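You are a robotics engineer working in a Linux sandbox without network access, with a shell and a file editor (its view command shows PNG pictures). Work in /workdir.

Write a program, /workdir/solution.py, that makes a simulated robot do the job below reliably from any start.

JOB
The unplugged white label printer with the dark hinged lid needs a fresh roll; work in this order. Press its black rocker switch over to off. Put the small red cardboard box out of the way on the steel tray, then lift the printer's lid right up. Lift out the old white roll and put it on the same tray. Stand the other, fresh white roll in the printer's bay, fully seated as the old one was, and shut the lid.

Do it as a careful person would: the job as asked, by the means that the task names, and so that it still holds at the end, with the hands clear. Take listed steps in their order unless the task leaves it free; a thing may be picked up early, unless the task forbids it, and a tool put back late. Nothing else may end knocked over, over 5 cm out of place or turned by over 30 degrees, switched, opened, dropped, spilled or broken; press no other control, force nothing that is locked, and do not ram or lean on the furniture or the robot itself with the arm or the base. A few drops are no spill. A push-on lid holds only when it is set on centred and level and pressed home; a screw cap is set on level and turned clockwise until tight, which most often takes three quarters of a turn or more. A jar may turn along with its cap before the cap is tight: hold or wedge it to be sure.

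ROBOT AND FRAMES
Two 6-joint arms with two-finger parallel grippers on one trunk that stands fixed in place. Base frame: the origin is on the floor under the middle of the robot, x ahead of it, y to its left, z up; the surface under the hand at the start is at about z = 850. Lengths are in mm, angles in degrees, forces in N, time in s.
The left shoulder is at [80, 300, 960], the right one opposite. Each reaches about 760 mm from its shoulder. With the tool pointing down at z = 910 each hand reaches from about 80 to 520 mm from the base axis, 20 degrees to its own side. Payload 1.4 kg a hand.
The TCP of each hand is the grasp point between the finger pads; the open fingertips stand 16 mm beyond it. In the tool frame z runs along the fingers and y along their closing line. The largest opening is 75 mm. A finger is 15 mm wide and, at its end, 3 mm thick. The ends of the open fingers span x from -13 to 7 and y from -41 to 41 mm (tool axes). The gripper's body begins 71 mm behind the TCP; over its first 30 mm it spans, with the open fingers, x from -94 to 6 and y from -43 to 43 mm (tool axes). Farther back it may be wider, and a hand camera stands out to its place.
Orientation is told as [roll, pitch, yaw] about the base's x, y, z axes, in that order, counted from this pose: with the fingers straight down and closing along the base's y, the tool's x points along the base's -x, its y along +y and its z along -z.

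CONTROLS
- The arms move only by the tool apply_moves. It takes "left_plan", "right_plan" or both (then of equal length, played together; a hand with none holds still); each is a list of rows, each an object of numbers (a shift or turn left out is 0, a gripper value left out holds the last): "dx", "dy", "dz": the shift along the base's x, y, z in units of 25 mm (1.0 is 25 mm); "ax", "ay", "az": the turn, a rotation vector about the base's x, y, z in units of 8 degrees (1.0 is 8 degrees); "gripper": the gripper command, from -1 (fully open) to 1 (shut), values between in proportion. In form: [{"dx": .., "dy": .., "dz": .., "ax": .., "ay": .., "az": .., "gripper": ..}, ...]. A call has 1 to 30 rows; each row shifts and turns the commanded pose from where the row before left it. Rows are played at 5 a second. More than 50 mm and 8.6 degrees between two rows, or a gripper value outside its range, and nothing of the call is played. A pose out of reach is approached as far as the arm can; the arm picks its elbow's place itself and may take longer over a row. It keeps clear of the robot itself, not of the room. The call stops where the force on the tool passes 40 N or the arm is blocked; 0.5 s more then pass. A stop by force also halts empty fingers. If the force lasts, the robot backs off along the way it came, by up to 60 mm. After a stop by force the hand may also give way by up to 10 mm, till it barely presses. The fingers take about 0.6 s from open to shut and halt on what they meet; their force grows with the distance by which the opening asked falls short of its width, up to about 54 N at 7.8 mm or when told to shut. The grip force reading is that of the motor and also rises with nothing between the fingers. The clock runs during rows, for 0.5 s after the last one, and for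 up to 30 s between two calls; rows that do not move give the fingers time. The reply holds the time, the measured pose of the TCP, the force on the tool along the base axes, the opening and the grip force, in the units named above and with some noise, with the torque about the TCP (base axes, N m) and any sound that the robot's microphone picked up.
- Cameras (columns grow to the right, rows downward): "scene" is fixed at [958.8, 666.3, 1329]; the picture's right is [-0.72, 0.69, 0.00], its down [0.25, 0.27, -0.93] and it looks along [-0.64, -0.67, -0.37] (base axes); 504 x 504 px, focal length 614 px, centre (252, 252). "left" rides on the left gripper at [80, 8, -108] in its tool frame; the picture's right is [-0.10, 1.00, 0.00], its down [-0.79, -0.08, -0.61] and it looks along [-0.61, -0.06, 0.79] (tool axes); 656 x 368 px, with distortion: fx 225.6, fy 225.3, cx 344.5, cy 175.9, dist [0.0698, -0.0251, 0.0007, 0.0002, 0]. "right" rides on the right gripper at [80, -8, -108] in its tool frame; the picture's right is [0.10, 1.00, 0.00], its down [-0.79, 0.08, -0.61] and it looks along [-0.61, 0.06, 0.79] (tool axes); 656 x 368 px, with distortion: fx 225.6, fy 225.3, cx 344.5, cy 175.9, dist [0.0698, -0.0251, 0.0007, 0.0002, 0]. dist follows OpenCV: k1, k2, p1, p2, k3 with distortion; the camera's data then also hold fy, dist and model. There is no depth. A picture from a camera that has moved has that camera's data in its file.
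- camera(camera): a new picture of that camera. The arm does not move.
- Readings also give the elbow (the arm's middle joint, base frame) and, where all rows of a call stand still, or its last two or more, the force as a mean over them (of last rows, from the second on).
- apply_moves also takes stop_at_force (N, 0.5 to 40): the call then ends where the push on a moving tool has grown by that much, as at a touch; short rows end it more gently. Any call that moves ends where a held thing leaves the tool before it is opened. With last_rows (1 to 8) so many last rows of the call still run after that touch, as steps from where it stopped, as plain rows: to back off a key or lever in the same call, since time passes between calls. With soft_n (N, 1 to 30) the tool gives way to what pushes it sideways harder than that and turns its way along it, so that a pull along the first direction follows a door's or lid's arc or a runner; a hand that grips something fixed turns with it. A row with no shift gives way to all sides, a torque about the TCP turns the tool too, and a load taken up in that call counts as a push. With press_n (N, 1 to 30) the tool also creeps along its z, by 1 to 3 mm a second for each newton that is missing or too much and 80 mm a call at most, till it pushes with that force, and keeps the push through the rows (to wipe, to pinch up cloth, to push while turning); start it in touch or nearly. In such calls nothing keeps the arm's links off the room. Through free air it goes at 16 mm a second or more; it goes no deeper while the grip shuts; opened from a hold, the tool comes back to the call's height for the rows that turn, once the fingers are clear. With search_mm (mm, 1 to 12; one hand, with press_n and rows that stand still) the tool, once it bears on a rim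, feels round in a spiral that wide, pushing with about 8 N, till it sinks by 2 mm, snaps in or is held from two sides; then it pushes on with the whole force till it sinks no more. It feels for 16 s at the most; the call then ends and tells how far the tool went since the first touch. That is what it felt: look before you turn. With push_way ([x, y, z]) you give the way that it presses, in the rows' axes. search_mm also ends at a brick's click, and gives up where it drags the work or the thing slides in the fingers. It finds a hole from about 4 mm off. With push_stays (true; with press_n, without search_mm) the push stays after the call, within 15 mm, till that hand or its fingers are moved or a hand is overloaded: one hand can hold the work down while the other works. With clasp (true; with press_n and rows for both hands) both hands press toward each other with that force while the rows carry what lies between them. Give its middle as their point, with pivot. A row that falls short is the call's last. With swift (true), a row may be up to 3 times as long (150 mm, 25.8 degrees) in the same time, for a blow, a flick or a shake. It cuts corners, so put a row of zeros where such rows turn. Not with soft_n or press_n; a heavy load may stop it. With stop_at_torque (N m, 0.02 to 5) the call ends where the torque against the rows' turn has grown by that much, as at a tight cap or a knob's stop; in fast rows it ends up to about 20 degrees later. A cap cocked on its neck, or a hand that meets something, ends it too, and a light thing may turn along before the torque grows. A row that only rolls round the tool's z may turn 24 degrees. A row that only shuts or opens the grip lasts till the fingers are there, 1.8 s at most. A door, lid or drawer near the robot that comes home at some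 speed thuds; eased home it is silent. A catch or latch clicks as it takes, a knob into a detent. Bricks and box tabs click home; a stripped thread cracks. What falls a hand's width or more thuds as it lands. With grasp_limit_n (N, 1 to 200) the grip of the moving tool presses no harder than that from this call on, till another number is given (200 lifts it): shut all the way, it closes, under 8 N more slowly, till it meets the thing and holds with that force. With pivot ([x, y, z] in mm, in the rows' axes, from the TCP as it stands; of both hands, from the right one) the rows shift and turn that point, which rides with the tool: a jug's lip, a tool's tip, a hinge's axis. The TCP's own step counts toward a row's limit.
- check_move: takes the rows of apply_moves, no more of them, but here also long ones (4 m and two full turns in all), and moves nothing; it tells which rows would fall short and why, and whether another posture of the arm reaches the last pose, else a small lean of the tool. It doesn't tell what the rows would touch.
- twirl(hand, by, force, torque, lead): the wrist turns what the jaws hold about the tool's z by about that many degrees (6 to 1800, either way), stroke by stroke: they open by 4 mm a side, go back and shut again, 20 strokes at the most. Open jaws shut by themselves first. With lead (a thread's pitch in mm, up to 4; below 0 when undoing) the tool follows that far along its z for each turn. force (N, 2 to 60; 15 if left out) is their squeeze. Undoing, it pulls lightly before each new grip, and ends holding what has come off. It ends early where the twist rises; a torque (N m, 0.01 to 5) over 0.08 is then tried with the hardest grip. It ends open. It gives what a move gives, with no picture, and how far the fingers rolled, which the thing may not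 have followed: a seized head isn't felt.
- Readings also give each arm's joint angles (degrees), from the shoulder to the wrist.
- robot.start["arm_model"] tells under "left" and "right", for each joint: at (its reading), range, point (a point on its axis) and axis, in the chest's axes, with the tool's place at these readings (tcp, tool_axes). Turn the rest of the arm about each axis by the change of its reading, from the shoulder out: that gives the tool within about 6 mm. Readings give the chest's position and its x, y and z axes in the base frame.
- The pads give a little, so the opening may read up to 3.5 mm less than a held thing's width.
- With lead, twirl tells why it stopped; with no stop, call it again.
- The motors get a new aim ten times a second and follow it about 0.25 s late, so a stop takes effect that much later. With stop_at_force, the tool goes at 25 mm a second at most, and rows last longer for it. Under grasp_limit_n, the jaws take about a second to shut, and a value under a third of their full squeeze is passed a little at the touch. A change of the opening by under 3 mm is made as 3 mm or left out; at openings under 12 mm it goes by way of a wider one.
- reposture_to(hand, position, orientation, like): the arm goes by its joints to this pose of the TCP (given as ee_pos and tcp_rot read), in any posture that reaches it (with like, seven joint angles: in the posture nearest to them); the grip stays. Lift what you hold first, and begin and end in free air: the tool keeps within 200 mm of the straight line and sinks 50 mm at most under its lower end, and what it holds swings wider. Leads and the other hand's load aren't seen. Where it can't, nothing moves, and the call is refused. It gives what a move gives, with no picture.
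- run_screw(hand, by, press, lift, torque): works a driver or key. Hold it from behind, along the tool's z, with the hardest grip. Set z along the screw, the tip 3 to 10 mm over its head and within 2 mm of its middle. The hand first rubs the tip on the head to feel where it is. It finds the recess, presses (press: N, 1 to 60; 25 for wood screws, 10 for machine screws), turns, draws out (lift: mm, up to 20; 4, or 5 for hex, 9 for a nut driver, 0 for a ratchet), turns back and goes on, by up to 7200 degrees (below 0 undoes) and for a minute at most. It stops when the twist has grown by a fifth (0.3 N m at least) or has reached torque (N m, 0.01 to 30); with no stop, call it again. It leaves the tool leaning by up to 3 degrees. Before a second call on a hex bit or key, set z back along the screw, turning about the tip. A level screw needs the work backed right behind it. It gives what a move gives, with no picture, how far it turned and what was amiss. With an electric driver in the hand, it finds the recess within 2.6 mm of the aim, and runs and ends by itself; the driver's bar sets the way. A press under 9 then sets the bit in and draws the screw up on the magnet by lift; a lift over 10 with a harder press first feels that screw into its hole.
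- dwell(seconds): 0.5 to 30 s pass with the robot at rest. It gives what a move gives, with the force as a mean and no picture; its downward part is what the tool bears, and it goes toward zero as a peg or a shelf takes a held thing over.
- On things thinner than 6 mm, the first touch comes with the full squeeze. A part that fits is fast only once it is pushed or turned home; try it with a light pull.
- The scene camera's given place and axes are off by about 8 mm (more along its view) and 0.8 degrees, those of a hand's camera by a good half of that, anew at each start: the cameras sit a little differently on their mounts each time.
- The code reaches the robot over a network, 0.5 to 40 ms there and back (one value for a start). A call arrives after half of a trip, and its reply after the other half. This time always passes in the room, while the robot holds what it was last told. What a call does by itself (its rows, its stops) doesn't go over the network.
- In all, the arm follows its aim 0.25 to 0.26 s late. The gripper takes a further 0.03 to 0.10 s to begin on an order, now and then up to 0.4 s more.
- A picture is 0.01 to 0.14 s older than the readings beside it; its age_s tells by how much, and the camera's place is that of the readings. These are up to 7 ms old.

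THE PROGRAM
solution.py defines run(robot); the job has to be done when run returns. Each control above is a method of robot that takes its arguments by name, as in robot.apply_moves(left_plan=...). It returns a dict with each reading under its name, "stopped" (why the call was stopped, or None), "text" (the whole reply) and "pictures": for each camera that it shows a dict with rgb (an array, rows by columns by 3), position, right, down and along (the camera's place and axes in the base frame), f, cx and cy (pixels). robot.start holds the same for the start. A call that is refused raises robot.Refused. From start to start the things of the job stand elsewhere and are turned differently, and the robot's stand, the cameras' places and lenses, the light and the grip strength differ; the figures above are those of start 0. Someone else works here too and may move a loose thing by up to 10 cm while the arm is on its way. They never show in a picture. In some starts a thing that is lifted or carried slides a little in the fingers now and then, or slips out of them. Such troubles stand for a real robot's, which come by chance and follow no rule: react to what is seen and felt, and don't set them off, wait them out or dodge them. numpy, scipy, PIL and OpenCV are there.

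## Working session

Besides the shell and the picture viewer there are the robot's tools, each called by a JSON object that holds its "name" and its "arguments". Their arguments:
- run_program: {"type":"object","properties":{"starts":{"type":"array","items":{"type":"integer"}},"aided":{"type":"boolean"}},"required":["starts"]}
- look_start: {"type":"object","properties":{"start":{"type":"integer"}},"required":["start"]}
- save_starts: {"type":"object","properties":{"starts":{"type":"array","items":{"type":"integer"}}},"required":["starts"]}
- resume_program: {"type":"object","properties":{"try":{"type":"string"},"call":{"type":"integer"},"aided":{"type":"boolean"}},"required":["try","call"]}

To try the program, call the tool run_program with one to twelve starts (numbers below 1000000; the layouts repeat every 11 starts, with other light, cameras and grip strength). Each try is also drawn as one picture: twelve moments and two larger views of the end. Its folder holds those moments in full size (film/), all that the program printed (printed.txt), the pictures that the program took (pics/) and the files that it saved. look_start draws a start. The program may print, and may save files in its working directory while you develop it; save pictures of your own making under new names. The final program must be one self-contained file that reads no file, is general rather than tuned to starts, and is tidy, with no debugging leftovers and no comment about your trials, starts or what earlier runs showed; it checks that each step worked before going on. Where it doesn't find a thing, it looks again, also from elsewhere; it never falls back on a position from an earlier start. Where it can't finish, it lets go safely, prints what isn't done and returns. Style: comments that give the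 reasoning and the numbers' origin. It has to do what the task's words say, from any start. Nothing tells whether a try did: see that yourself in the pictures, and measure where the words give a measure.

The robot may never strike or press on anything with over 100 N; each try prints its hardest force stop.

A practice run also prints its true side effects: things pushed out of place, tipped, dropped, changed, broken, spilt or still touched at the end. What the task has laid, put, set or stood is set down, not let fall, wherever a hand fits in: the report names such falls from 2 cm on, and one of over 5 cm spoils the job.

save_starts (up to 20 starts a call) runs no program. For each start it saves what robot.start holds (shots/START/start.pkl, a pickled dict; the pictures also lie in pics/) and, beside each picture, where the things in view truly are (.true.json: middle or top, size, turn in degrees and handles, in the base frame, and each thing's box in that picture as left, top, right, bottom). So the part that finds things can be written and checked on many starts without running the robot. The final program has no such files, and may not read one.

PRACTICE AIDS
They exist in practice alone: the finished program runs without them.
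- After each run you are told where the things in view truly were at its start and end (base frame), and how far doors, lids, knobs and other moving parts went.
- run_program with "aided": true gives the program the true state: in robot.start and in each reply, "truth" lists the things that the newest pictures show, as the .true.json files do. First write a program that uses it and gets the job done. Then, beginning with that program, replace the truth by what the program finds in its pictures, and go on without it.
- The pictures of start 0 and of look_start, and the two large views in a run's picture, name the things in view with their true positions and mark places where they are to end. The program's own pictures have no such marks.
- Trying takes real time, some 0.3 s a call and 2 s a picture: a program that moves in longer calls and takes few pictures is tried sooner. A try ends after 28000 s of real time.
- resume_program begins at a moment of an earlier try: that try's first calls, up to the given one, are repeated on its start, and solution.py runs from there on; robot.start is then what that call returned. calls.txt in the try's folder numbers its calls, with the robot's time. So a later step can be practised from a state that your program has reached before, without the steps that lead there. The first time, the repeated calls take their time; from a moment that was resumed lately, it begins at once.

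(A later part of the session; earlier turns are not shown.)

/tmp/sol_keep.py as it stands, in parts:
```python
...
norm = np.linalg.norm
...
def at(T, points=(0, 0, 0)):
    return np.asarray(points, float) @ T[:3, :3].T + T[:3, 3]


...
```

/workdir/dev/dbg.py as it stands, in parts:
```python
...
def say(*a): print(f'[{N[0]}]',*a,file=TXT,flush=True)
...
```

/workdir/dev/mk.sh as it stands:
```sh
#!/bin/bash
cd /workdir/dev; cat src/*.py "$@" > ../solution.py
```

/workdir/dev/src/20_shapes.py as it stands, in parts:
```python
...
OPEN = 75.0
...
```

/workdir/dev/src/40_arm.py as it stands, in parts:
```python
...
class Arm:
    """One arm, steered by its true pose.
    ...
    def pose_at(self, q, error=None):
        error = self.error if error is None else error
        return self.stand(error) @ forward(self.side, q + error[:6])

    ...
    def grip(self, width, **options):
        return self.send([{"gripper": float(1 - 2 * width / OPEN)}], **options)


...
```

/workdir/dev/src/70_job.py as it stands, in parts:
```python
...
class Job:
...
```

View /tmp/v.png

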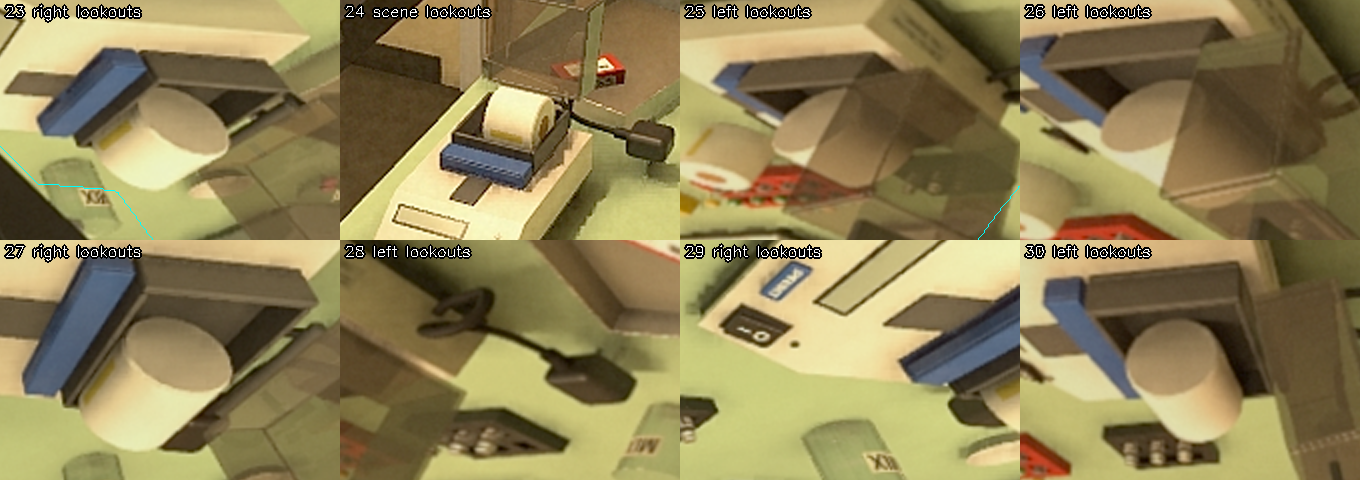

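```bash
cd /workdir/dev && cat > drop.py <<'EOF'


# ---- practice only: let go of the load somewhere on the way ----
RNG=[None]; DROPS={}; MOST={'red box':2,'old roll':2,'fresh roll':2}; SKIP_SWITCH=True
_play=Arm.play
def play(arm,path,width=None,free=True,**k):
    f=sys._getframe(1)
    if RNG[0] is None: RNG[0]=np.random.default_rng(int(abs(arm.robot.start['pictures']['scene']['rgb'].astype(int).sum())))
    if arm.load and f.f_code.co_name=='travel' and DROPS.get(arm.load.name,0)<MOST[arm.load.name] and len(path)>8:
        pts=np.array([at(arm.pose_at(q)) for q in path]); s=np.r_[0,np.cumsum(norm(np.diff(pts,axis=0),axis=1))]
        if s[-1]>100:
            DROPS[arm.load.name]=DROPS.get(arm.load.name,0)+1
            n=int(np.searchsorted(s,RNG[0].uniform(5,min(0.75*s[-1],200))))
            _send=arm.send; w=arm.load.opening
            def send(rows,**o):
                rows=[dict(r) for r in rows]
                for r in rows[n:]: r['gripper']=float(1-2*w/OPEN)
                return _send(rows,**o)
            arm.send=send; _play(arm,path[:n+3],free=False); del arm.send
            arm.grip(20); say('DROP',arm.load.name,pts[min(n,len(pts)-1)]); return False
    return _play(arm,path,width,free,**k)
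Arm.play=play
if SKIP_SWITCH: Job.switch_off=lambda job:None
EOF
./mk.sh dbg.py drop.py; sed -n 20,60p lib.py
```

```text
    cv2.imwrite(out,W)
def label(im,t):
    im=np.ascontiguousarray(im); cv2.putText(im,t,(4,16),0,.5,(0,0,0),3); cv2.putText(im,t,(4,16),0,.5,(255,255,255),1); return im
def load_pic(path):
    p=json.load(open(path[:-4]+'.json')); p['rgb']=cv2.imread(path)[...,::-1].copy(); return p
def truth(i):
    seen={}
    for j in sorted(map(int,os.listdir('/workdir/shots'))):
        if j%11==i%11:
            for c in ['scene','left','right']:
                for t in json.load(open(f'/workdir/shots/{j}/pics/000_{c}.true.json'))['things']:
                    n=t['name']
                    if n=='label roll': n='old' if t['centre'][2]>900 else 'fresh'
                    seen.setdefault(n,t)
    l=seen['label printer lid']['centre']
    seen['P']=level((l[0],l[1]-53,850))
    return seen
```

{"name": "run_program", "arguments": {"starts": [0,1,2,3,5,6,7,9], "aided": true}}

```text
start 0: the program ran to its end; ended at 214 s after 95 calls; force stops 0; side effects: shelf box2 was dropped, not set down; spare parts box was let fall 13 cm into its place; picture: runs/016_start0/film.png
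truly, at the start (base frame, mm): label printer power switch middle [562.0, -127.0, 888.0], turned to 7.0 degrees (shut -7.0, open 7.0); spare parts box middle [513.0, 5.0, 984.0], turned 111.0 degrees; steel tray middle [501.0, 279.0, 862.0], turned -175.0 degrees; label printer lid middle [520.0, 13.0, 959.0], turned to -0.0 degrees (shut 0.0, open 100.0); label roll middle [515.0, -196.0, 873.0], turned -174.0 degrees; label roll bay top [520.0, 15.0, 909.0], turned 0.0 degrees; label printer print key middle [528.0, -133.0, 882.0], slid to -0.0 (shut 0.0, open 3.0); label printer middle [520.0, -40.0, 890.0], turned 0.0 degrees; label printer cord middle [544.0, 108.0, 890.0]; green-capped vial middle [706.0, -328.0, 869.0], turned -99.0 degrees; yellow-capped vial middle [706.0, -356.0, 869.0], turned -86.0 degrees; red vial rack middle [720.0, -300.0, 858.0], turned -90.0 degrees; label drawer middle [674.0, -240.0, 721.0], slid to 0.0 (shut 0.0, open 458.0); crimp-top vial middle [706.0, -128.0, 869.0], turned -90.0 degrees; white-capped microtube middle [706.0, -478.0, 873.0], turned -103.0 degrees; crimp-top vial middle [706.0, -100.0, 869.0], turned -90.0 degrees
truly, at the end (base frame, mm): label printer power switch middle [562.0, -127.0, 888.0], turned to 7.0 degrees (shut -7.0, open 7.0); spare parts box middle [471.0, 113.0, 867.0], turned -37.0 degrees; steel tray middle [501.0, 279.0, 862.0], turned -175.0 degrees; label printer lid middle [520.0, 13.0, 959.0], turned to -0.0 degrees (shut 0.0, open 100.0); label roll middle [515.0, -196.0, 873.0], turned -174.0 degrees; label roll bay top [520.0, 15.0, 909.0], turned 0.0 degrees; label printer print key middle [528.0, -133.0, 882.0], slid to -0.0 (shut 0.0, open 3.0); label printer cord middle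 [544.0, 109.0, 889.0]; label printer middle [520.0, -40.0, 890.0], turned 0.0 degrees; label printer plug middle [620.0, 110.0, 872.0], turned -90.0 degrees; green-capped vial middle [706.0, -300.0, 869.0], turned -94.0 degrees; green-capped vial middle [706.0, -272.0, 869.0], turned -81.0 degrees; green-capped vial middle [706.0, -328.0, 869.0], turned -99.0 degrees; green-capped vial middle [706.0, -244.0, 869.0], turned -105.0 degrees; yellow-capped vial middle [706.0, -356.0, 869.0], turned -86.0 degrees; red vial rack middle [720.0, -300.0, 858.0], turned -90.0 degrees
truly, parts that move: label printer power switch turns from -7 (shut) to 7 (open) degrees: 7 at the start, 7 to 7 on the way, 7 at the end; label printer lid turns from 0 (shut) to 100 (open) degrees: -0 at the start, -0 to -0 on the way, -0 at the end; label printer print key slides from 0 (shut) to 3 (open) mm: -0 at the start, -0 to -0 on the way, -0 at the end; label drawer slides from 0 (shut) to 458 (open) mm: 0 at the start, 0 to 0 on the way, 0 at the end; vial drawer slides from 0 (shut) to 458 (open) mm: 0 at the start, 0 to 0 on the way, 0 at the end; analytical balance tare button slides from 0 (shut) to 2 (open) mm: -0 at the start, -0 to -0 on the way, -0 at the end
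Stopped: the red box is not to be seen. Not done: put the box on the tray; lift the lid; put the old roll on the tray; stand the fresh roll in the bay; shut the lid; clear the hands.

start 1: the program ran to its end; ended at 172 s after 73 calls; force stops 0; side effects: shelf box2 was dropped, not set down; spare parts box was let fall 44 cm into its place; picture: runs/016_start1/film.png
truly, at the start (base frame, mm): label printer power switch middle [512.0, -177.0, 888.0], turned to 7.0 degrees (shut -7.0, open 7.0); spare parts box middle [469.0, -27.0, 984.0], turned 59.0 degrees; steel tray middle [476.0, 253.0, 862.0], turned -15.0 degrees; label printer lid middle [470.0, -37.0, 959.0], turned to -0.0 degrees (shut 0.0, open 100.0); label roll middle [582.0, -305.0, 873.0], turned -97.0 degrees; label roll bay top [470.0, -35.0, 909.0], turned 0.0 degrees; label printer print key middle [478.0, -183.0, 882.0], slid to -0.0 (shut 0.0, open 3.0); label printer middle [470.0, -90.0, 890.0], turned 0.0 degrees; green-capped vial middle [656.0, -294.0, 869.0], turned -105.0 degrees; green-capped vial middle [656.0, -322.0, 869.0], turned -81.0 degrees; green-capped vial middle [656.0, -350.0, 869.0], turned -94.0 degrees; red vial rack middle [670.0, -350.0, 858.0], turned -90.0 degrees; label drawer middle [624.0, -290.0, 721.0], slid to 0.0 (shut 0.0, open 458.0); crimp-top vial middle [656.0, -178.0, 869.0], turned -90.0 degrees; yellow-capped vial middle [684.0, -294.0, 869.0], turned -92.0 degrees; yellow-capped vial middle [684.0, -322.0, 869.0], turned -100.0 degrees
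truly, at the end (base frame, mm): label printer power switch middle [512.0, -177.0, 888.0], turned to 7.0 degrees (shut -7.0, open 7.0); steel tray middle [476.0, 253.0, 862.0], turned -15.0 degrees; label printer lid middle [470.0, -37.0, 959.0], turned to -0.0 degrees (shut 0.0, open 100.0); label roll middle [582.0, -305.0, 873.0], turned -97.0 degrees; label printer print key middle [478.0, -183.0, 882.0], slid to -0.0 (shut 0.0, open 3.0); label printer middle [470.0, -90.0, 890.0], turned 0.0 degrees; label printer cord middle [494.0, 58.0, 890.0]; green-capped vial middle [656.0, -294.0, 869.0], turned -105.0 degrees; green-capped vial middle [656.0, -322.0, 869.0], turned -81.0 degrees; green-capped vial middle [656.0, -350.0, 869.0], turned -94.0 degrees; tablet dish middle [655.0, 330.0, 857.0], turned -90.0 degrees; green-capped vial middle [656.0, -378.0, 869.0], turned -99.0 degrees; label printer plug middle [570.0, 60.0, 872.0], turned -89.0 degrees; yellow-capped vial middle [656.0, -406.0, 869.0], turned -86.0 degrees; crimp-top vial middle [656.0, -178.0, 869.0], turned -90.0 degrees; red vial rack middle [670.0, -350.0, 858.0], turned -90.0 degrees
truly, parts that move: label printer power switch turns from -7 (shut) to 7 (open) degrees: 7 at the start, 7 to 7 on the way, 7 at the end; label printer lid turns from 0 (shut) to 100 (open) degrees: -0 at the start, -0 to -0 on the way, -0 at the end; label printer print key slides from 0 (shut) to 3 (open) mm: -0 at the start, -0 to -0 on the way, -0 at the end; label drawer slides from 0 (shut) to 458 (open) mm: 0 at the start, 0 to 0 on the way, 0 at the end; vial drawer slides from 0 (shut) to 458 (open) mm: 0 at the start, 0 to 0 on the way, 0 at the end; analytical balance tare button slides from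 0 (shut) to 2 (open) mm: -0 at the start, -0 to -0 on the way, -0 at the end
Stopped: the red box is not to be seen. Not done: put the box on the tray; lift the lid; put the old roll on the tray; stand the fresh roll in the bay; shut the lid; clear the hands.

start 2: the program ran to its end; ended at 87 s after 35 calls; force stops 0; side effects: shelf box2 was dropped, not set down; spare parts box was let fall 11 cm into its place; picture: runs/016_start2/film.png
truly, at the start (base frame, mm): label printer power switch middle [562.0, -227.0, 888.0], turned to 7.0 degrees (shut -7.0, open 7.0); spare parts box middle [504.0, -96.0, 984.0], turned 23.0 degrees; steel tray middle [468.0, 160.0, 862.0], turned 179.0 degrees; label printer lid middle [520.0, -87.0, 959.0], turned to -0.0 degrees (shut 0.0, open 100.0); label roll middle [593.0, -299.0, 873.0], turned 176.0 degrees; label roll bay top [520.0, -85.0, 909.0], turned 0.0 degrees; label printer print key middle [528.0, -233.0, 882.0], slid to -0.0 (shut 0.0, open 3.0); label printer middle [520.0, -140.0, 890.0], turned 0.0 degrees; tablet middle [698.0, 292.0, 857.0], turned 53.0 degrees; tablet middle [698.0, 266.0, 857.0], turned -46.0 degrees; tablet dish middle [705.0, 280.0, 857.0], turned -90.0 degrees; crimp-top vial middle [706.0, -228.0, 869.0], turned -90.0 degrees; tablet middle [712.0, 279.0, 857.0], turned 36.0 degrees; label drawer middle [674.0, -340.0, 721.0], slid to 0.0 (shut 0.0, open 458.0); crimp-top vial middle [706.0, -200.0, 869.0], turned -90.0 degrees; label printer cord middle [544.0, 8.0, 890.0]
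truly, at the end (base frame, mm): label printer power switch middle [562.0, -227.0, 888.0], turned to 7.0 degrees (shut -7.0, open 7.0); spare parts box middle [475.0, 4.0, 873.0], turned 48.0 degrees; steel tray middle [468.0, 160.0, 862.0], turned 179.0 degrees; label printer lid middle [520.0, -87.0, 959.0], turned to -0.0 degrees (shut 0.0, open 100.0); label roll middle [593.0, -299.0, 873.0], turned 176.0 degrees; label printer print key middle [528.0, -233.0, 882.0], slid to -0.0 (shut 0.0, open 3.0); label printer middle [520.0, -140.0, 890.0], turned 0.0 degrees; label printer cord middle [544.0, 8.0, 890.0]; tablet middle [698.0, 292.0, 857.0], turned 53.0 degrees; tablet middle [698.0, 266.0, 857.0], turned -46.0 degrees; green-capped vial middle [706.0, -344.0, 869.0], turned -105.0 degrees; crimp-top vial middle [706.0, -228.0, 869.0], turned -90.0 degrees; tablet dish middle [705.0, 280.0, 857.0], turned -90.0 degrees; green-capped vial middle [706.0, -372.0, 869.0], turned -81.0 degrees; tablet middle [712.0, 279.0, 857.0], turned 36.0 degrees; crimp-top vial middle [706.0, -200.0, 869.0], turned -90.0 degrees
truly, parts that move: label printer power switch turns from -7 (shut) to 7 (open) degrees: 7 at the start, 7 to 7 on the way, 7 at the end; label printer lid turns from 0 (shut) to 100 (open) degrees: -0 at the start, -0 to -0 on the way, -0 at the end; label printer print key slides from 0 (shut) to 3 (open) mm: -0 at the start, -0 to -0 on the way, -0 at the end; label drawer slides from 0 (shut) to 458 (open) mm: 0 at the start, 0 to 0 on the way, 0 at the end
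Stopped: no hand can take the red box where it belongs. Not done: put the box on the tray; lift the lid; put the old roll on the tray; stand the fresh roll in the bay; shut the lid; clear the hands.

start 3: the program ran to its end; ended at 667 s after 287 calls; force stops 0; side effects: label roll was let fall 2 cm into its place; picture: runs/016_start3/film.png
truly, at the start (base frame, mm): label printer power switch middle [562.0, -177.0, 888.0], turned to 7.0 degrees (shut -7.0, open 7.0); spare parts box middle [530.0, -28.0, 984.0], turned -41.0 degrees; steel tray middle [509.0, 250.0, 862.0], turned 153.0 degrees; label printer lid middle [520.0, -37.0, 959.0], turned to -0.0 degrees (shut 0.0, open 100.0); label roll middle [557.0, -283.0, 873.0], turned -164.0 degrees; label roll bay top [520.0, -35.0, 909.0], turned 0.0 degrees; label printer print key middle [528.0, -183.0, 882.0], slid to -0.0 (shut 0.0, open 3.0); label printer middle [520.0, -90.0, 890.0], turned 0.0 degrees; label printer cord middle [544.0, 59.0, 888.0]; green-capped vial middle [706.0, -294.0, 869.0], turned -105.0 degrees; tablet dish middle [705.0, 330.0, 857.0], turned -90.0 degrees; label drawer middle [674.0, -290.0, 721.0], slid to 0.0 (shut 0.0, open 458.0); vial drawer middle [674.0, 270.0, 721.0], slid to 0.0 (shut 0.0, open 458.0); red vial rack middle [720.0, -350.0, 858.0], turned -90.0 degrees; label printer plug middle [620.0, 60.0, 872.0], turned -89.0 degrees; crimp-top vial middle [706.0, -178.0, 869.0], turned -90.0 degrees
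truly, at the end (base frame, mm): label printer power switch middle [562.0, -177.0, 888.0], turned to 7.0 degrees (shut -7.0, open 7.0); spare parts box middle [542.0, 313.0, 861.0], turned 3.0 degrees; steel tray middle [509.0, 250.0, 862.0], turned 153.0 degrees; label printer lid middle [520.0, 48.0, 976.0], turned to 100.0 degrees (shut 0.0, open 100.0); label roll middle [509.0, -31.0, 942.0], turned 0.0 degrees; label roll middle [557.0, -283.0, 873.0], turned -164.0 degrees; label roll bay top [520.0, -35.0, 909.0], turned 0.0 degrees; label printer print key middle [528.0, -183.0, 882.0], slid to -0.0 (shut 0.0, open 3.0); label printer middle [520.0, -90.0, 890.0], turned 0.0 degrees; label printer cord middle [544.0, 59.0, 888.0]; green-capped vial middle [706.0, -294.0, 869.0], turned -105.0 degrees; label printer plug middle [620.0, 60.0, 872.0], turned -89.0 degrees; green-capped vial middle [706.0, -322.0, 869.0], turned -81.0 degrees; green-capped vial middle [706.0, -350.0, 869.0], turned -94.0 degrees; tablet dish middle [705.0, 330.0, 857.0], turned -90.0 degrees; green-capped vial middle [706.0, -378.0, 869.0], turned -99.0 degrees
truly, parts that move: label printer power switch turns from -7 (shut) to 7 (open) degrees: 7 at the start, 7 to 7 on the way, 7 at the end; label printer lid turns from 0 (shut) to 100 (open) degrees: -0 at the start, -0 to 100 on the way, 100 at the end; label printer print key slides from 0 (shut) to 3 (open) mm: -0 at the start, -0 to -0 on the way, -0 at the end; label drawer slides from 0 (shut) to 458 (open) mm: 0 at the start, 0 to 0 on the way, 0 at the end; vial drawer slides from 0 (shut) to 458 (open) mm: 0 at the start, 0 to 0 on the way, 0 at the end; analytical balance tare button slides from 0 (shut) to 2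 (open) mm: -0 at the start, -0 to -0 on the way, -0 at the end; filter drawer slides from 0 (shut) to 458 (open) mm: 0 at the start, 0 to 0 on the way, 0 at the end
Stopped: the old roll is not to be seen. Not done: put the old roll on the tray; stand the fresh roll in the bay; shut the lid; clear the hands.

start 5: the program ran to its end; ended at 138 s after 66 calls; force stops 0; side effects: shelf box2 was dropped, not set down; spare parts box was let fall 10 cm into its place; picture: runs/016_start5/film.png
truly, at the start (base frame, mm): label printer power switch middle [562.0, -227.0, 888.0], turned to 7.0 degrees (shut -7.0, open 7.0); spare parts box middle [520.0, -73.0, 984.0], turned 33.0 degrees; steel tray middle [502.0, 179.0, 862.0], turned 95.0 degrees; label printer lid middle [520.0, -87.0, 959.0], turned to -0.0 degrees (shut 0.0, open 100.0); label roll middle [567.0, -328.0, 873.0], turned -156.0 degrees; label roll bay top [520.0, -85.0, 909.0], turned 0.0 degrees; label printer print key middle [528.0, -233.0, 882.0], slid to -0.0 (shut 0.0, open 3.0); label printer middle [520.0, -140.0, 890.0], turned 0.0 degrees; green-capped vial middle [706.0, -344.0, 869.0], turned -105.0 degrees; green-capped vial middle [706.0, -372.0, 869.0], turned -81.0 degrees; crimp-top vial middle [706.0, -228.0, 869.0], turned -90.0 degrees; label drawer middle [674.0, -340.0, 721.0], slid to 0.0 (shut 0.0, open 458.0); crimp-top vial middle [706.0, -200.0, 869.0], turned -90.0 degrees; crimp-top vial middle [706.0, -172.0, 869.0], turned -90.0 degrees; red vial rack middle [720.0, -400.0, 858.0], turned -90.0 degrees; yellow-capped vial middle [734.0, -344.0, 869.0], turned -92.0 degrees
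truly, at the end (base frame, mm): label printer power switch middle [562.0, -227.0, 888.0], turned to 7.0 degrees (shut -7.0, open 7.0); spare parts box middle [461.0, 123.0, 861.0], turned 32.0 degrees; steel tray middle [502.0, 179.0, 862.0], turned 95.0 degrees; label printer lid middle [520.0, -87.0, 959.0], turned to -0.0 degrees (shut 0.0, open 100.0); label roll middle [567.0, -328.0, 873.0], turned -156.0 degrees; label roll bay top [520.0, -85.0, 909.0], turned 0.0 degrees; label printer print key middle [528.0, -233.0, 882.0], slid to -0.0 (shut 0.0, open 3.0); label printer middle [520.0, -140.0, 890.0], turned 0.0 degrees; label printer cord middle [544.0, 8.0, 890.0]; green-capped vial middle [706.0, -344.0, 869.0], turned -105.0 degrees; green-capped vial middle [706.0, -372.0, 869.0], turned -81.0 degrees; crimp-top vial middle [706.0, -228.0, 869.0], turned -90.0 degrees; tablet dish middle [705.0, 280.0, 857.0], turned -90.0 degrees; green-capped vial middle [706.0, -400.0, 869.0], turned -94.0 degrees; crimp-top vial middle [706.0, -200.0, 869.0], turned -90.0 degrees; crimp-top vial middle [706.0, -172.0, 869.0], turned -90.0 degrees
truly, parts that move: label printer power switch turns from -7 (shut) to 7 (open) degrees: 7 at the start, 7 to 7 on the way, 7 at the end; label printer lid turns from 0 (shut) to 100 (open) degrees: -0 at the start, -0 to -0 on the way, -0 at the end; label printer print key slides from 0 (shut) to 3 (open) mm: -0 at the start, -0 to -0 on the way, -0 at the end; label drawer slides from 0 (shut) to 458 (open) mm: 0 at the start, 0 to 0 on the way, 0 at the end; vial drawer slides from 0 (shut) to 458 (open) mm: 0 at the start, 0 to 0 on the way, 0 at the end; analytical balance tare button slides from 0 (shut) to 2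 (open) mm: -0 at the start, -0 to -0 on the way, -0 at the end
Stopped: no hand can take the red box where it belongs. Not done: put the box on the tray; lift the lid; put the old roll on the tray; stand the fresh roll in the bay; shut the lid; clear the hands.

start 6: the program ran to its end; ended at 482 s after 241 calls; force stops 0; side effects: label roll was dropped, not set down; label roll was let fall 9 cm into its place; picture: runs/016_start6/film.png
truly, at the start (base frame, mm): label printer power switch middle [612.0, -177.0, 888.0], turned to 7.0 degrees (shut -7.0, open 7.0); spare parts box middle [582.0, -20.0, 984.0], turned -46.0 degrees; steel tray middle [555.0, 207.0, 862.0], turned -92.0 degrees; label printer lid middle [570.0, -37.0, 959.0], turned to -0.0 degrees (shut 0.0, open 100.0); label roll middle [586.0, -273.0, 873.0], turned 126.0 degrees; label roll bay top [570.0, -35.0, 909.0], turned 0.0 degrees; label printer print key middle [578.0, -183.0, 882.0], slid to -0.0 (shut 0.0, open 3.0); label printer middle [570.0, -90.0, 890.0], turned 0.0 degrees; label printer cord middle [594.0, 58.0, 890.0]; tablet middle [748.0, 316.0, 857.0], turned -46.0 degrees; tablet middle [748.0, 342.0, 857.0], turned 53.0 degrees; tablet dish middle [755.0, 330.0, 857.0], turned -90.0 degrees; green-capped vial middle [756.0, -294.0, 869.0], turned -105.0 degrees; label printer plug middle [670.0, 60.0, 872.0], turned -89.0 degrees; vial drawer middle [724.0, 270.0, 721.0], slid to 0.0 (shut 0.0, open 458.0); tablet middle [762.0, 329.0, 857.0], turned 36.0 degrees
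truly, at the end (base frame, mm): label printer power switch middle [612.0, -178.0, 888.0], turned to 7.0 degrees (shut -7.0, open 7.0); spare parts box middle [518.0, 212.0, 861.0], turned -11.0 degrees; steel tray middle [557.0, 218.0, 862.0], turned -93.0 degrees; label printer lid middle [570.0, 47.0, 976.0], turned to 100.0 degrees (shut 0.0, open 100.0); label roll middle [469.0, -45.0, 877.0], turned -93.0 degrees; label roll middle [586.0, -273.0, 873.0], turned 126.0 degrees; label roll bay top [570.0, -35.0, 909.0], turned 0.0 degrees; label printer print key middle [578.0, -183.0, 882.0], slid to -0.0 (shut 0.0, open 3.0); label printer middle [570.0, -90.0, 890.0], turned 0.0 degrees; label printer cord middle [594.0, 58.0, 890.0]; label printer plug middle [670.0, 60.0, 872.0], turned -89.0 degrees; tablet middle [748.0, 316.0, 857.0], turned -46.0 degrees; tablet middle [748.0, 342.0, 857.0], turned 53.0 degrees; tablet dish middle [755.0, 330.0, 857.0], turned -90.0 degrees; green-capped vial middle [756.0, -294.0, 869.0], turned -105.0 degrees; green-capped vial middle [756.0, -322.0, 869.0], turned -81.0 degrees
truly, parts that move: label printer power switch turns from -7 (shut) to 7 (open) degrees: 7 at the start, 7 to 7 on the way, 7 at the end; label printer lid turns from 0 (shut) to 100 (open) degrees: -0 at the start, -0 to 100 on the way, 100 at the end; label printer print key slides from 0 (shut) to 3 (open) mm: -0 at the start, -0 to -0 on the way, -0 at the end; vial drawer slides from 0 (shut) to 458 (open) mm: 0 at the start, 0 to 0 on the way, 0 at the end; label drawer slides from 0 (shut) to 458 (open) mm: 0 at the start, 0 to 0 on the way, 0 at the end
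Stopped: the old roll is not to be seen. Not done: put the old roll on the tray; stand the fresh roll in the bay; shut the lid; clear the hands.

start 7: the program ran to its end; ended at 156 s after 69 calls; force stops 0; side effects: shelf box2 was dropped, not set down; spare parts box was let fall 15 cm into its place; picture: runs/016_start7/film.png
truly, at the start (base frame, mm): label printer power switch middle [512.0, -127.0, 888.0], turned to 7.0 degrees (shut -7.0, open 7.0); spare parts box middle [485.0, 26.0, 984.0], turned -107.0 degrees; steel tray middle [453.0, 266.0, 862.0], turned 89.0 degrees; label printer lid middle [470.0, 13.0, 959.0], turned to -0.0 degrees (shut 0.0, open 100.0); label roll middle [474.0, 23.0, 932.0], turned 114.0 degrees; label roll middle [538.0, -268.0, 873.0], turned 122.0 degrees; label roll bay top [470.0, 15.0, 909.0], turned 0.0 degrees; label printer print key middle [478.0, -133.0, 882.0], slid to -0.0 (shut 0.0, open 3.0); label printer cord middle [494.0, 108.0, 890.0]; label printer plug middle [570.0, 110.0, 872.0], turned -89.0 degrees; green-capped vial middle [656.0, -300.0, 869.0], turned -94.0 degrees; green-capped vial middle [656.0, -272.0, 869.0], turned -81.0 degrees; green-capped vial middle [656.0, -328.0, 869.0], turned -99.0 degrees; green-capped vial middle [656.0, -244.0, 869.0], turned -105.0 degrees; tablet dish middle [655.0, 380.0, 857.0], turned -90.0 degrees; red vial rack middle [670.0, -300.0, 858.0], turned -90.0 degrees
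truly, at the end (base frame, mm): label printer power switch middle [512.0, -130.0, 888.0], turned to 7.0 degrees (shut -7.0, open 7.0); spare parts box middle [408.0, 130.0, 859.0], turned -106.0 degrees; steel tray middle [453.0, 268.0, 862.0], turned 89.0 degrees; label printer lid middle [466.0, 10.0, 959.0], turned to -0.0 degrees (shut 0.0, open 100.0); label roll middle [538.0, -268.0, 873.0], turned 122.0 degrees; label roll bay top [466.0, 11.0, 909.0], turned 2.0 degrees; label printer print key middle [478.0, -136.0, 882.0], slid to -0.0 (shut 0.0, open 3.0); label printer cord middle [489.0, 106.0, 889.0]; label printer plug middle [566.0, 109.0, 872.0], turned -88.0 degrees; label printer middle [467.0, -44.0, 890.0], turned 2.0 degrees; green-capped vial middle [656.0, -300.0, 869.0], turned -94.0 degrees; green-capped vial middle [656.0, -328.0, 869.0], turned -99.0 degrees; green-capped vial middle [656.0, -272.0, 869.0], turned -81.0 degrees; yellow-capped vial middle [656.0, -356.0, 869.0], turned -86.0 degrees; green-capped vial middle [656.0, -244.0, 869.0], turned -105.0 degrees; tablet middle [648.0, 366.0, 857.0], turned -46.0 degrees
truly, parts that move: label printer power switch turns from -7 (shut) to 7 (open) degrees: 7 at the start, 7 to 7 on the way, 7 at the end; label printer lid turns from 0 (shut) to 100 (open) degrees: -0 at the start, -0 to -0 on the way, -0 at the end; label printer print key slides from 0 (shut) to 3 (open) mm: -0 at the start, -0 to -0 on the way, -0 at the end; vial drawer slides from 0 (shut) to 458 (open) mm: 0 at the start, 0 to 0 on the way, 0 at the end
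Stopped: no hand can take the red box where it belongs. Not done: put the box on the tray; lift the lid; put the old roll on the tray; stand the fresh roll in the bay; shut the lid; clear the hands.

start 9: the program ran to its end; ended at 214 s after 103 calls; force stops 0; side effects: shelf box2 was dropped, not set down; spare parts box was let fall 12 cm into its place; picture: runs/016_start9/film.png
truly, at the start (base frame, mm): label printer power switch middle [562.0, -177.0, 888.0], turned to 7.0 degrees (shut -7.0, open 7.0); spare parts box middle [542.0, -30.0, 984.0], turned -71.0 degrees; steel tray middle [520.0, 230.0, 862.0], turned 0.0 degrees; label printer lid middle [520.0, -37.0, 959.0], turned to -0.0 degrees (shut 0.0, open 100.0); label roll middle [615.0, -343.0, 873.0], turned 175.0 degrees; label roll bay top [520.0, -35.0, 909.0], turned 0.0 degrees; label printer print key middle [528.0, -183.0, 882.0], slid to -0.0 (shut 0.0, open 3.0); label printer middle [520.0, -90.0, 890.0], turned 0.0 degrees; label printer cord middle [544.0, 59.0, 889.0]; green-capped vial middle [706.0, -294.0, 869.0], turned -105.0 degrees; tablet dish middle [705.0, 330.0, 857.0], turned -90.0 degrees; green-capped vial middle [706.0, -322.0, 869.0], turned -81.0 degrees; green-capped vial middle [706.0, -350.0, 869.0], turned -94.0 degrees; green-capped vial middle [706.0, -378.0, 869.0], turned -99.0 degrees; label drawer middle [674.0, -290.0, 721.0], slid to 0.0 (shut 0.0, open 458.0); vial drawer middle [674.0, 270.0, 721.0], slid to 0.0 (shut 0.0, open 458.0)
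truly, at the end (base frame, mm): label printer power switch middle [562.0, -177.0, 888.0], turned to 7.0 degrees (shut -7.0, open 7.0); spare parts box middle [514.0, 43.0, 882.0], turned -9.0 degrees; steel tray middle [520.0, 230.0, 862.0], turned 0.0 degrees; label printer lid middle [520.0, -37.0, 959.0], turned to -0.0 degrees (shut 0.0, open 100.0); label roll middle [615.0, -343.0, 873.0], turned 175.0 degrees; label roll bay top [520.0, -35.0, 909.0], turned 0.0 degrees; label printer print key middle [528.0, -183.0, 882.0], slid to -0.0 (shut 0.0, open 3.0); label printer middle [520.0, -90.0, 890.0], turned 0.0 degrees; label printer cord middle [544.0, 59.0, 889.0]; label printer plug middle [620.0, 59.0, 872.0], turned -90.0 degrees; green-capped vial middle [706.0, -294.0, 869.0], turned -105.0 degrees; green-capped vial middle [706.0, -322.0, 869.0], turned -81.0 degrees; tablet dish middle [705.0, 330.0, 857.0], turned -90.0 degrees; green-capped vial middle [706.0, -350.0, 869.0], turned -94.0 degrees; green-capped vial middle [706.0, -378.0, 869.0], turned -99.0 degrees; yellow-capped vial middle [706.0, -406.0, 869.0], turned -86.0 degrees
truly, parts that move: label printer power switch turns from -7 (shut) to 7 (open) degrees: 7 at the start, 7 to 7 on the way, 7 at the end; label printer lid turns from 0 (shut) to 100 (open) degrees: -0 at the start, -0 to -0 on the way, -0 at the end; label printer print key slides from 0 (shut) to 3 (open) mm: -0 at the start, -0 to -0 on the way, -0 at the end; label drawer slides from 0 (shut) to 458 (open) mm: 0 at the start, 0 to 0 on the way, 0 at the end; vial drawer slides from 0 (shut) to 458 (open) mm: 0 at the start, 0 to 0 on the way, 0 at the end; analytical balance tare button slides from 0 (shut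) to 2 (open) mm: -0 at the start, -0 to -0 on the way, -0 at the end
Stopped: the red box is not to be seen. Not done: put the box on the tray; lift the lid; put the old roll on the tray; stand the fresh roll in the bay; shut the lid; clear the hands.
```

```bash
cd /workdir/dev; ls; cat mk.sh; wc -l src/*.py; cat src/10_geom.py src/20_shapes.py
```

```text
ba0.py
base.py
c1.py
c2.py
c3.py
dbg.py
drop.py
e1.py
e2.py
e3.py
e4.py
ed.py
fake.py
kin.py
lib.py
mk.sh
mont.py
par.pkl
refine.py
reg.pkl
reg2.pkl
scenes.pkl
shapes0.py
show.py
sm.sh
src
t1.py
t10.py
t2.py
t3.py
t4.py
t5.py
t6.py
t7.py
t8.py
t9.py
t_lid.py
t_map.py
t_notice.py
t_track.py
v.py
zoom.py
#!/bin/bash
cd /workdir/dev; cat src/*.py "$@" > ../solution.py
  131 src/10_geom.py
   92 src/20_shapes.py
  180 src/30_view.py
  186 src/40_arm.py
  138 src/50_world.py
  169 src/55_find.py
  104 src/58_things.py
  178 src/60_plan.py
  328 src/70_job.py
 1506 total
import itertools

import cv2
import numpy as np
from scipy.ndimage import map_coordinates
from scipy.optimize import least_squares
from scipy.spatial import ConvexHull
from scipy.spatial.transform import Rotation

# ---------------------------------------------------------------------------
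# Poses are 4x4 matrices; lengths are in mm, angles in degrees.
# ---------------------------------------------------------------------------
X, Y, Z = np.eye(3)
norm = np.linalg.norm
inv = np.linalg.inv


def pose(rot=None, pos=(0, 0, 0)):
    T = np.eye(4)
    if rot is not None:
        T[:3, :3] = rot
    T[:3, 3] = pos
    return T


def turn(vec):
    return Rotation.from_rotvec(vec, degrees=True).as_matrix()


def rotvec(rot):
    return Rotation.from_matrix(rot).as_rotvec(degrees=True)


def shift(*vec):
    return pose(None, vec[0] if len(vec) == 1 else vec)


def about(vec, pivot):
    """The motion that turns by the rotation vector about the pivot."""
    rot = turn(vec)
    return pose(rot, pivot - rot @ pivot)


def level(pos, yaw=0.0):
    return pose(turn(Z * yaw), pos)


def turns(spot, step=10):
    return np.array([level(spot, yaw) for yaw in range(0, 360, step)])


def yaw_of(T):
    return np.degrees(np.arctan2(T[1, 0], T[0, 0]))


def at(T, points=(0, 0, 0)):
    return np.asarray(points, float) @ T[:3, :3].T + T[:3, 3]


def unit(v):
    return v / norm(v, axis=-1, keepdims=True)


def gap(a, b):
    """Shift and rotation vector that take pose a to pose b."""
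    return b[:3, 3] - a[:3, 3], rotvec(b[:3, :3] @ a[:3, :3].T)


def blend(a, b, t):
    d, w = gap(a, b)
    return pose(turn(w * t) @ a[:3, :3], at(a) + d * t)


def grid(*axes):
    return np.array(list(itertools.product(*axes)), float)


class Solid:
    """A convex part. Its tint names the channel in which it is brighter than
    what lies round it; a part without a tint only hides others."""

    def __init__(self, corners, tint=None):
        self.corners, self.tint = np.asarray(corners, float), tint
        hull = ConvexHull(self.corners)
        self.faces = hull.equations
        self.planes = np.unique(hull.equations.round(5), axis=0)
        self.edges = np.array([(i, j, *np.delete(hull.simplices[i], k))
                               for i, row in enumerate(hull.neighbors) for k, j in enumerate(row)])

    def moved(self, T):
        return Solid(at(T, self.corners), self.tint)

    def depth(self, points):
        """How far the points lie outside (a lower bound; negative inside)."""
        return (points @ self.planes[:, :3].T + self.planes[:, 3]).max(-1)

    def outline(self, eye, step):
        """Points on the silhouette, `step` radians apart, each with the
        edge's direction and the way out of the silhouette."""
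        front = self.faces[:, :3] @ eye + self.faces[:, 3] > 0
        rim = self.edges[front[self.edges[:, 0]] & ~front[self.edges[:, 1]]]
        out = [np.zeros((0, 9))]
        for a, b in self.corners[rim[:, 2:]]:
            angle = norm(unit(a - eye) - unit(b - eye))
            if angle > 0.4 * step:
                n = max(1, int(angle / step))
                away = unit(np.cross(a - eye, b - eye))
                away *= np.sign(away @ (a - self.corners.mean(0)))
                points = a + np.outer((np.arange(n) + 0.5) / n, b - a)
                out.append(np.c_[points, np.tile(np.r_[unit(b - a), away], (n, 1))])
        return np.vstack(out)

    def hides(self, eye, points):
        """Whether the sight line to each point runs through the part."""
        start = self.planes[:, :3] @ eye + self.planes[:, 3] + 0.3   # grazing lines pass
        slope = (points - eye) @ self.planes[:, :3].T
        t = -start / np.where(abs(slope) < 1e-9, 1e-9, slope)
        enter = np.where(slope < 0, t, 0).max(1)
        leave = np.where(slope >= 0, t, 1).min(1)
        return np.maximum(enter, 0) < np.minimum(leave, 1)


def block(xs, ys, zs, tint=None, frame=np.eye(4)):
    return Solid(at(frame, grid(xs, ys, zs)), tint)


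def drum(radius, zs, tint=None, sides=28):
    angles = np.arange(sides) * 2 * np.pi / sides
    return Solid([(radius * np.cos(a), radius * np.sin(a), z) for a in angles for z in zs], tint)




# ---------------------------------------------------------------------------
# Shapes. The sizes are those of the things themselves, measured in pictures;
# each frame has its origin under the thing's middle, on what it stands on.
# ---------------------------------------------------------------------------
BENCH = 850.0

# The printer's nose points along its -y and the hinge lies at its +y end.
PANEL = pose(turn(X * 32.2), (0, -105, 20.6))   # the sloping front: y up the slope, z out of it
BAY = np.array([0, 55, 59.0])                   # middle of the bay's floor, 68 mm square
HINGE = np.array([0, 103, 82.0])
LID_TOP, LID_OPEN = 125.0, 100.0
BODY = Solid([(x, y, z) for x in (-60, 60)
              for y, z in ((-105, 17), (-105, 20.6), (-48.4, 56.2), (105, 56.2), (105, 17))], "white")
HEAD = block((-40, 40), (-7, 12.2), (56, 72.4), "blue")
WELL = block((-40, 40), (16, 95.5), (56, 80), "dark")
PRINT_KEY = block((-3.1, 20), (10.4, 21.7), (1.2, 4.9), "blue", PANEL)
SWITCH = Solid(at(PANEL, np.r_[grid((32.6, 53.2), (8.6, 39.8), (0, 0.5)), grid((35, 50), (12.4, 35), (6.5,))]), "dark")
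ROCKER = np.array([42.7, 24.3, 7.3])            # middle of its face on the panel; I below it, O above
PRINTER = [BODY, HEAD, WELL, PRINT_KEY, SWITCH,
           block((-50.8, 14.9), (35.3, 53.3), (0, 0.8), "dark", PANEL),      # display
           block((-12.4, 12.4), (-45.7, -6), (56, 56.7), "dark")]            # label chute
CORD = block((-10, 125), (105, 180), (0, 70))                                # loop and plug, behind the hinge
HOOD = block((-44, 44), (13, 99.5), (82, 124.5), "dark")
TAB = block((-24, 24), (-4.7, 14), (98, 102), "dark")
LID = [HOOD, TAB]

BOX = [block((-34.8, 34.8), (-17.3, 17.3), (0.3, 17.5), "red")]   # 70 x 35 x 18 with soft edges

ROLL_HEIGHT, CORE_RADIUS = 45.6, 11.0
ROLL = [drum(27.2, (0.5, 45), "paper"), drum(CORE_RADIUS, (ROLL_HEIGHT - 0.1, ROLL_HEIGHT + 0.1), "core", 16)]

TRAY_HALF, TRAY_FLOOR, TRAY_RIM = np.array([90, 130.0]), 2.0, 25.0
# The walls are thin; they count as thick as their place is unsure.
TRAY_WALLS = ([block((s * 94, s * 83), (-134, 134), (0, TRAY_RIM)) for s in (1, -1)]
              + [block((-94, 94), (s * 134, s * 123), (0, TRAY_RIM)) for s in (1, -1)])


def swung(angle):
    """The lid's pose in the printer's frame."""
    return about(-X * angle, HINGE)


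def plain(shape, T):
    """The shape at pose T as mere obstacles."""
    return [Solid(at(T, part.corners)) for part in shape]


# A finger's cross-sections in the tool frame, from its tip back: z, the span
# in x, and the span in y counted outward from its pad.
FINGER = [(14, (-5, 6.7), (-0.4, 2.2)), (-14.4, (-27.4, 8.1), (-0.4, 6.2)),
          (-42, (-35, 8.1), (-1.1, 17.7)), (-68, (-80, 8.1), (-1.1, 22))]
TIP = 15.0   # where the fingertips touch, 1 mm beyond their dark outline
OPEN = 75.0
EYE, GAZE = np.array([80, 0, -108.0]), np.array([-0.61, 0, 0.79])   # the hand's camera, roughly


def finger_sections(width, side):
    return [(grid(xs, ys, (z,)) + Y * width / 2) * (1, side, 1) for z, xs, ys in FINGER]


def gripper(width):
    """What the hand's own camera sees of it."""
    parts = [block((-94, 9), (-width / 2 - 33, width / 2 + 33), (-75, -40))]
    for side in (1, -1):
        tip, knee, root, _ = finger_sections(width, side)
        seam = np.r_[knee + Z, knee - Z]
        parts += [Solid(np.r_[tip, knee], "dark"), Solid(np.r_[knee, root], "dark"),
                  Solid(seam + 0.5 * np.sign(seam - seam.mean(0)))]
    return parts


def tip_corners(rot, width=0.0):
    """The corners of both fingertips, from the TCP, for the tool's axes `rot`."""
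    return at(pose(rot), grid((-6, 7), (-width / 2 - 2.5, width / 2 + 2.5), (TIP,)))


def hand_points(width):
    """Points that cover the hand, each with the room it should be given: the
    fingertips are placed to 2 mm, the parts farther back less well."""
    points = []
    for side in (1, -1):
        sections = [np.r_[s, (s[:2] + s[2:]) / 2] for s in finger_sections(width, side)]
        for a, b in zip(sections, sections[1:]):
            points += [a + (b - a) * t for t in (0, 0.25, 0.5, 0.75)]
    points = np.vstack(points)
    fingers = np.c_[points, np.interp(points[:, 2], (-60, TIP), (7, 1.5))]
    body = grid(np.linspace(-94, 6, 6), np.linspace(-43, 43, 5), (-71, -101), (10,))
    wrist = [(-44, 0, z, 50) for z in (-130, -166, -200)]
    camera = [(x, 0, -108, room) for x, room in ((25, 16), (45, 16), (62, 18), (80, 27))]
    return np.vstack([fingers, body, wrist, camera])
```

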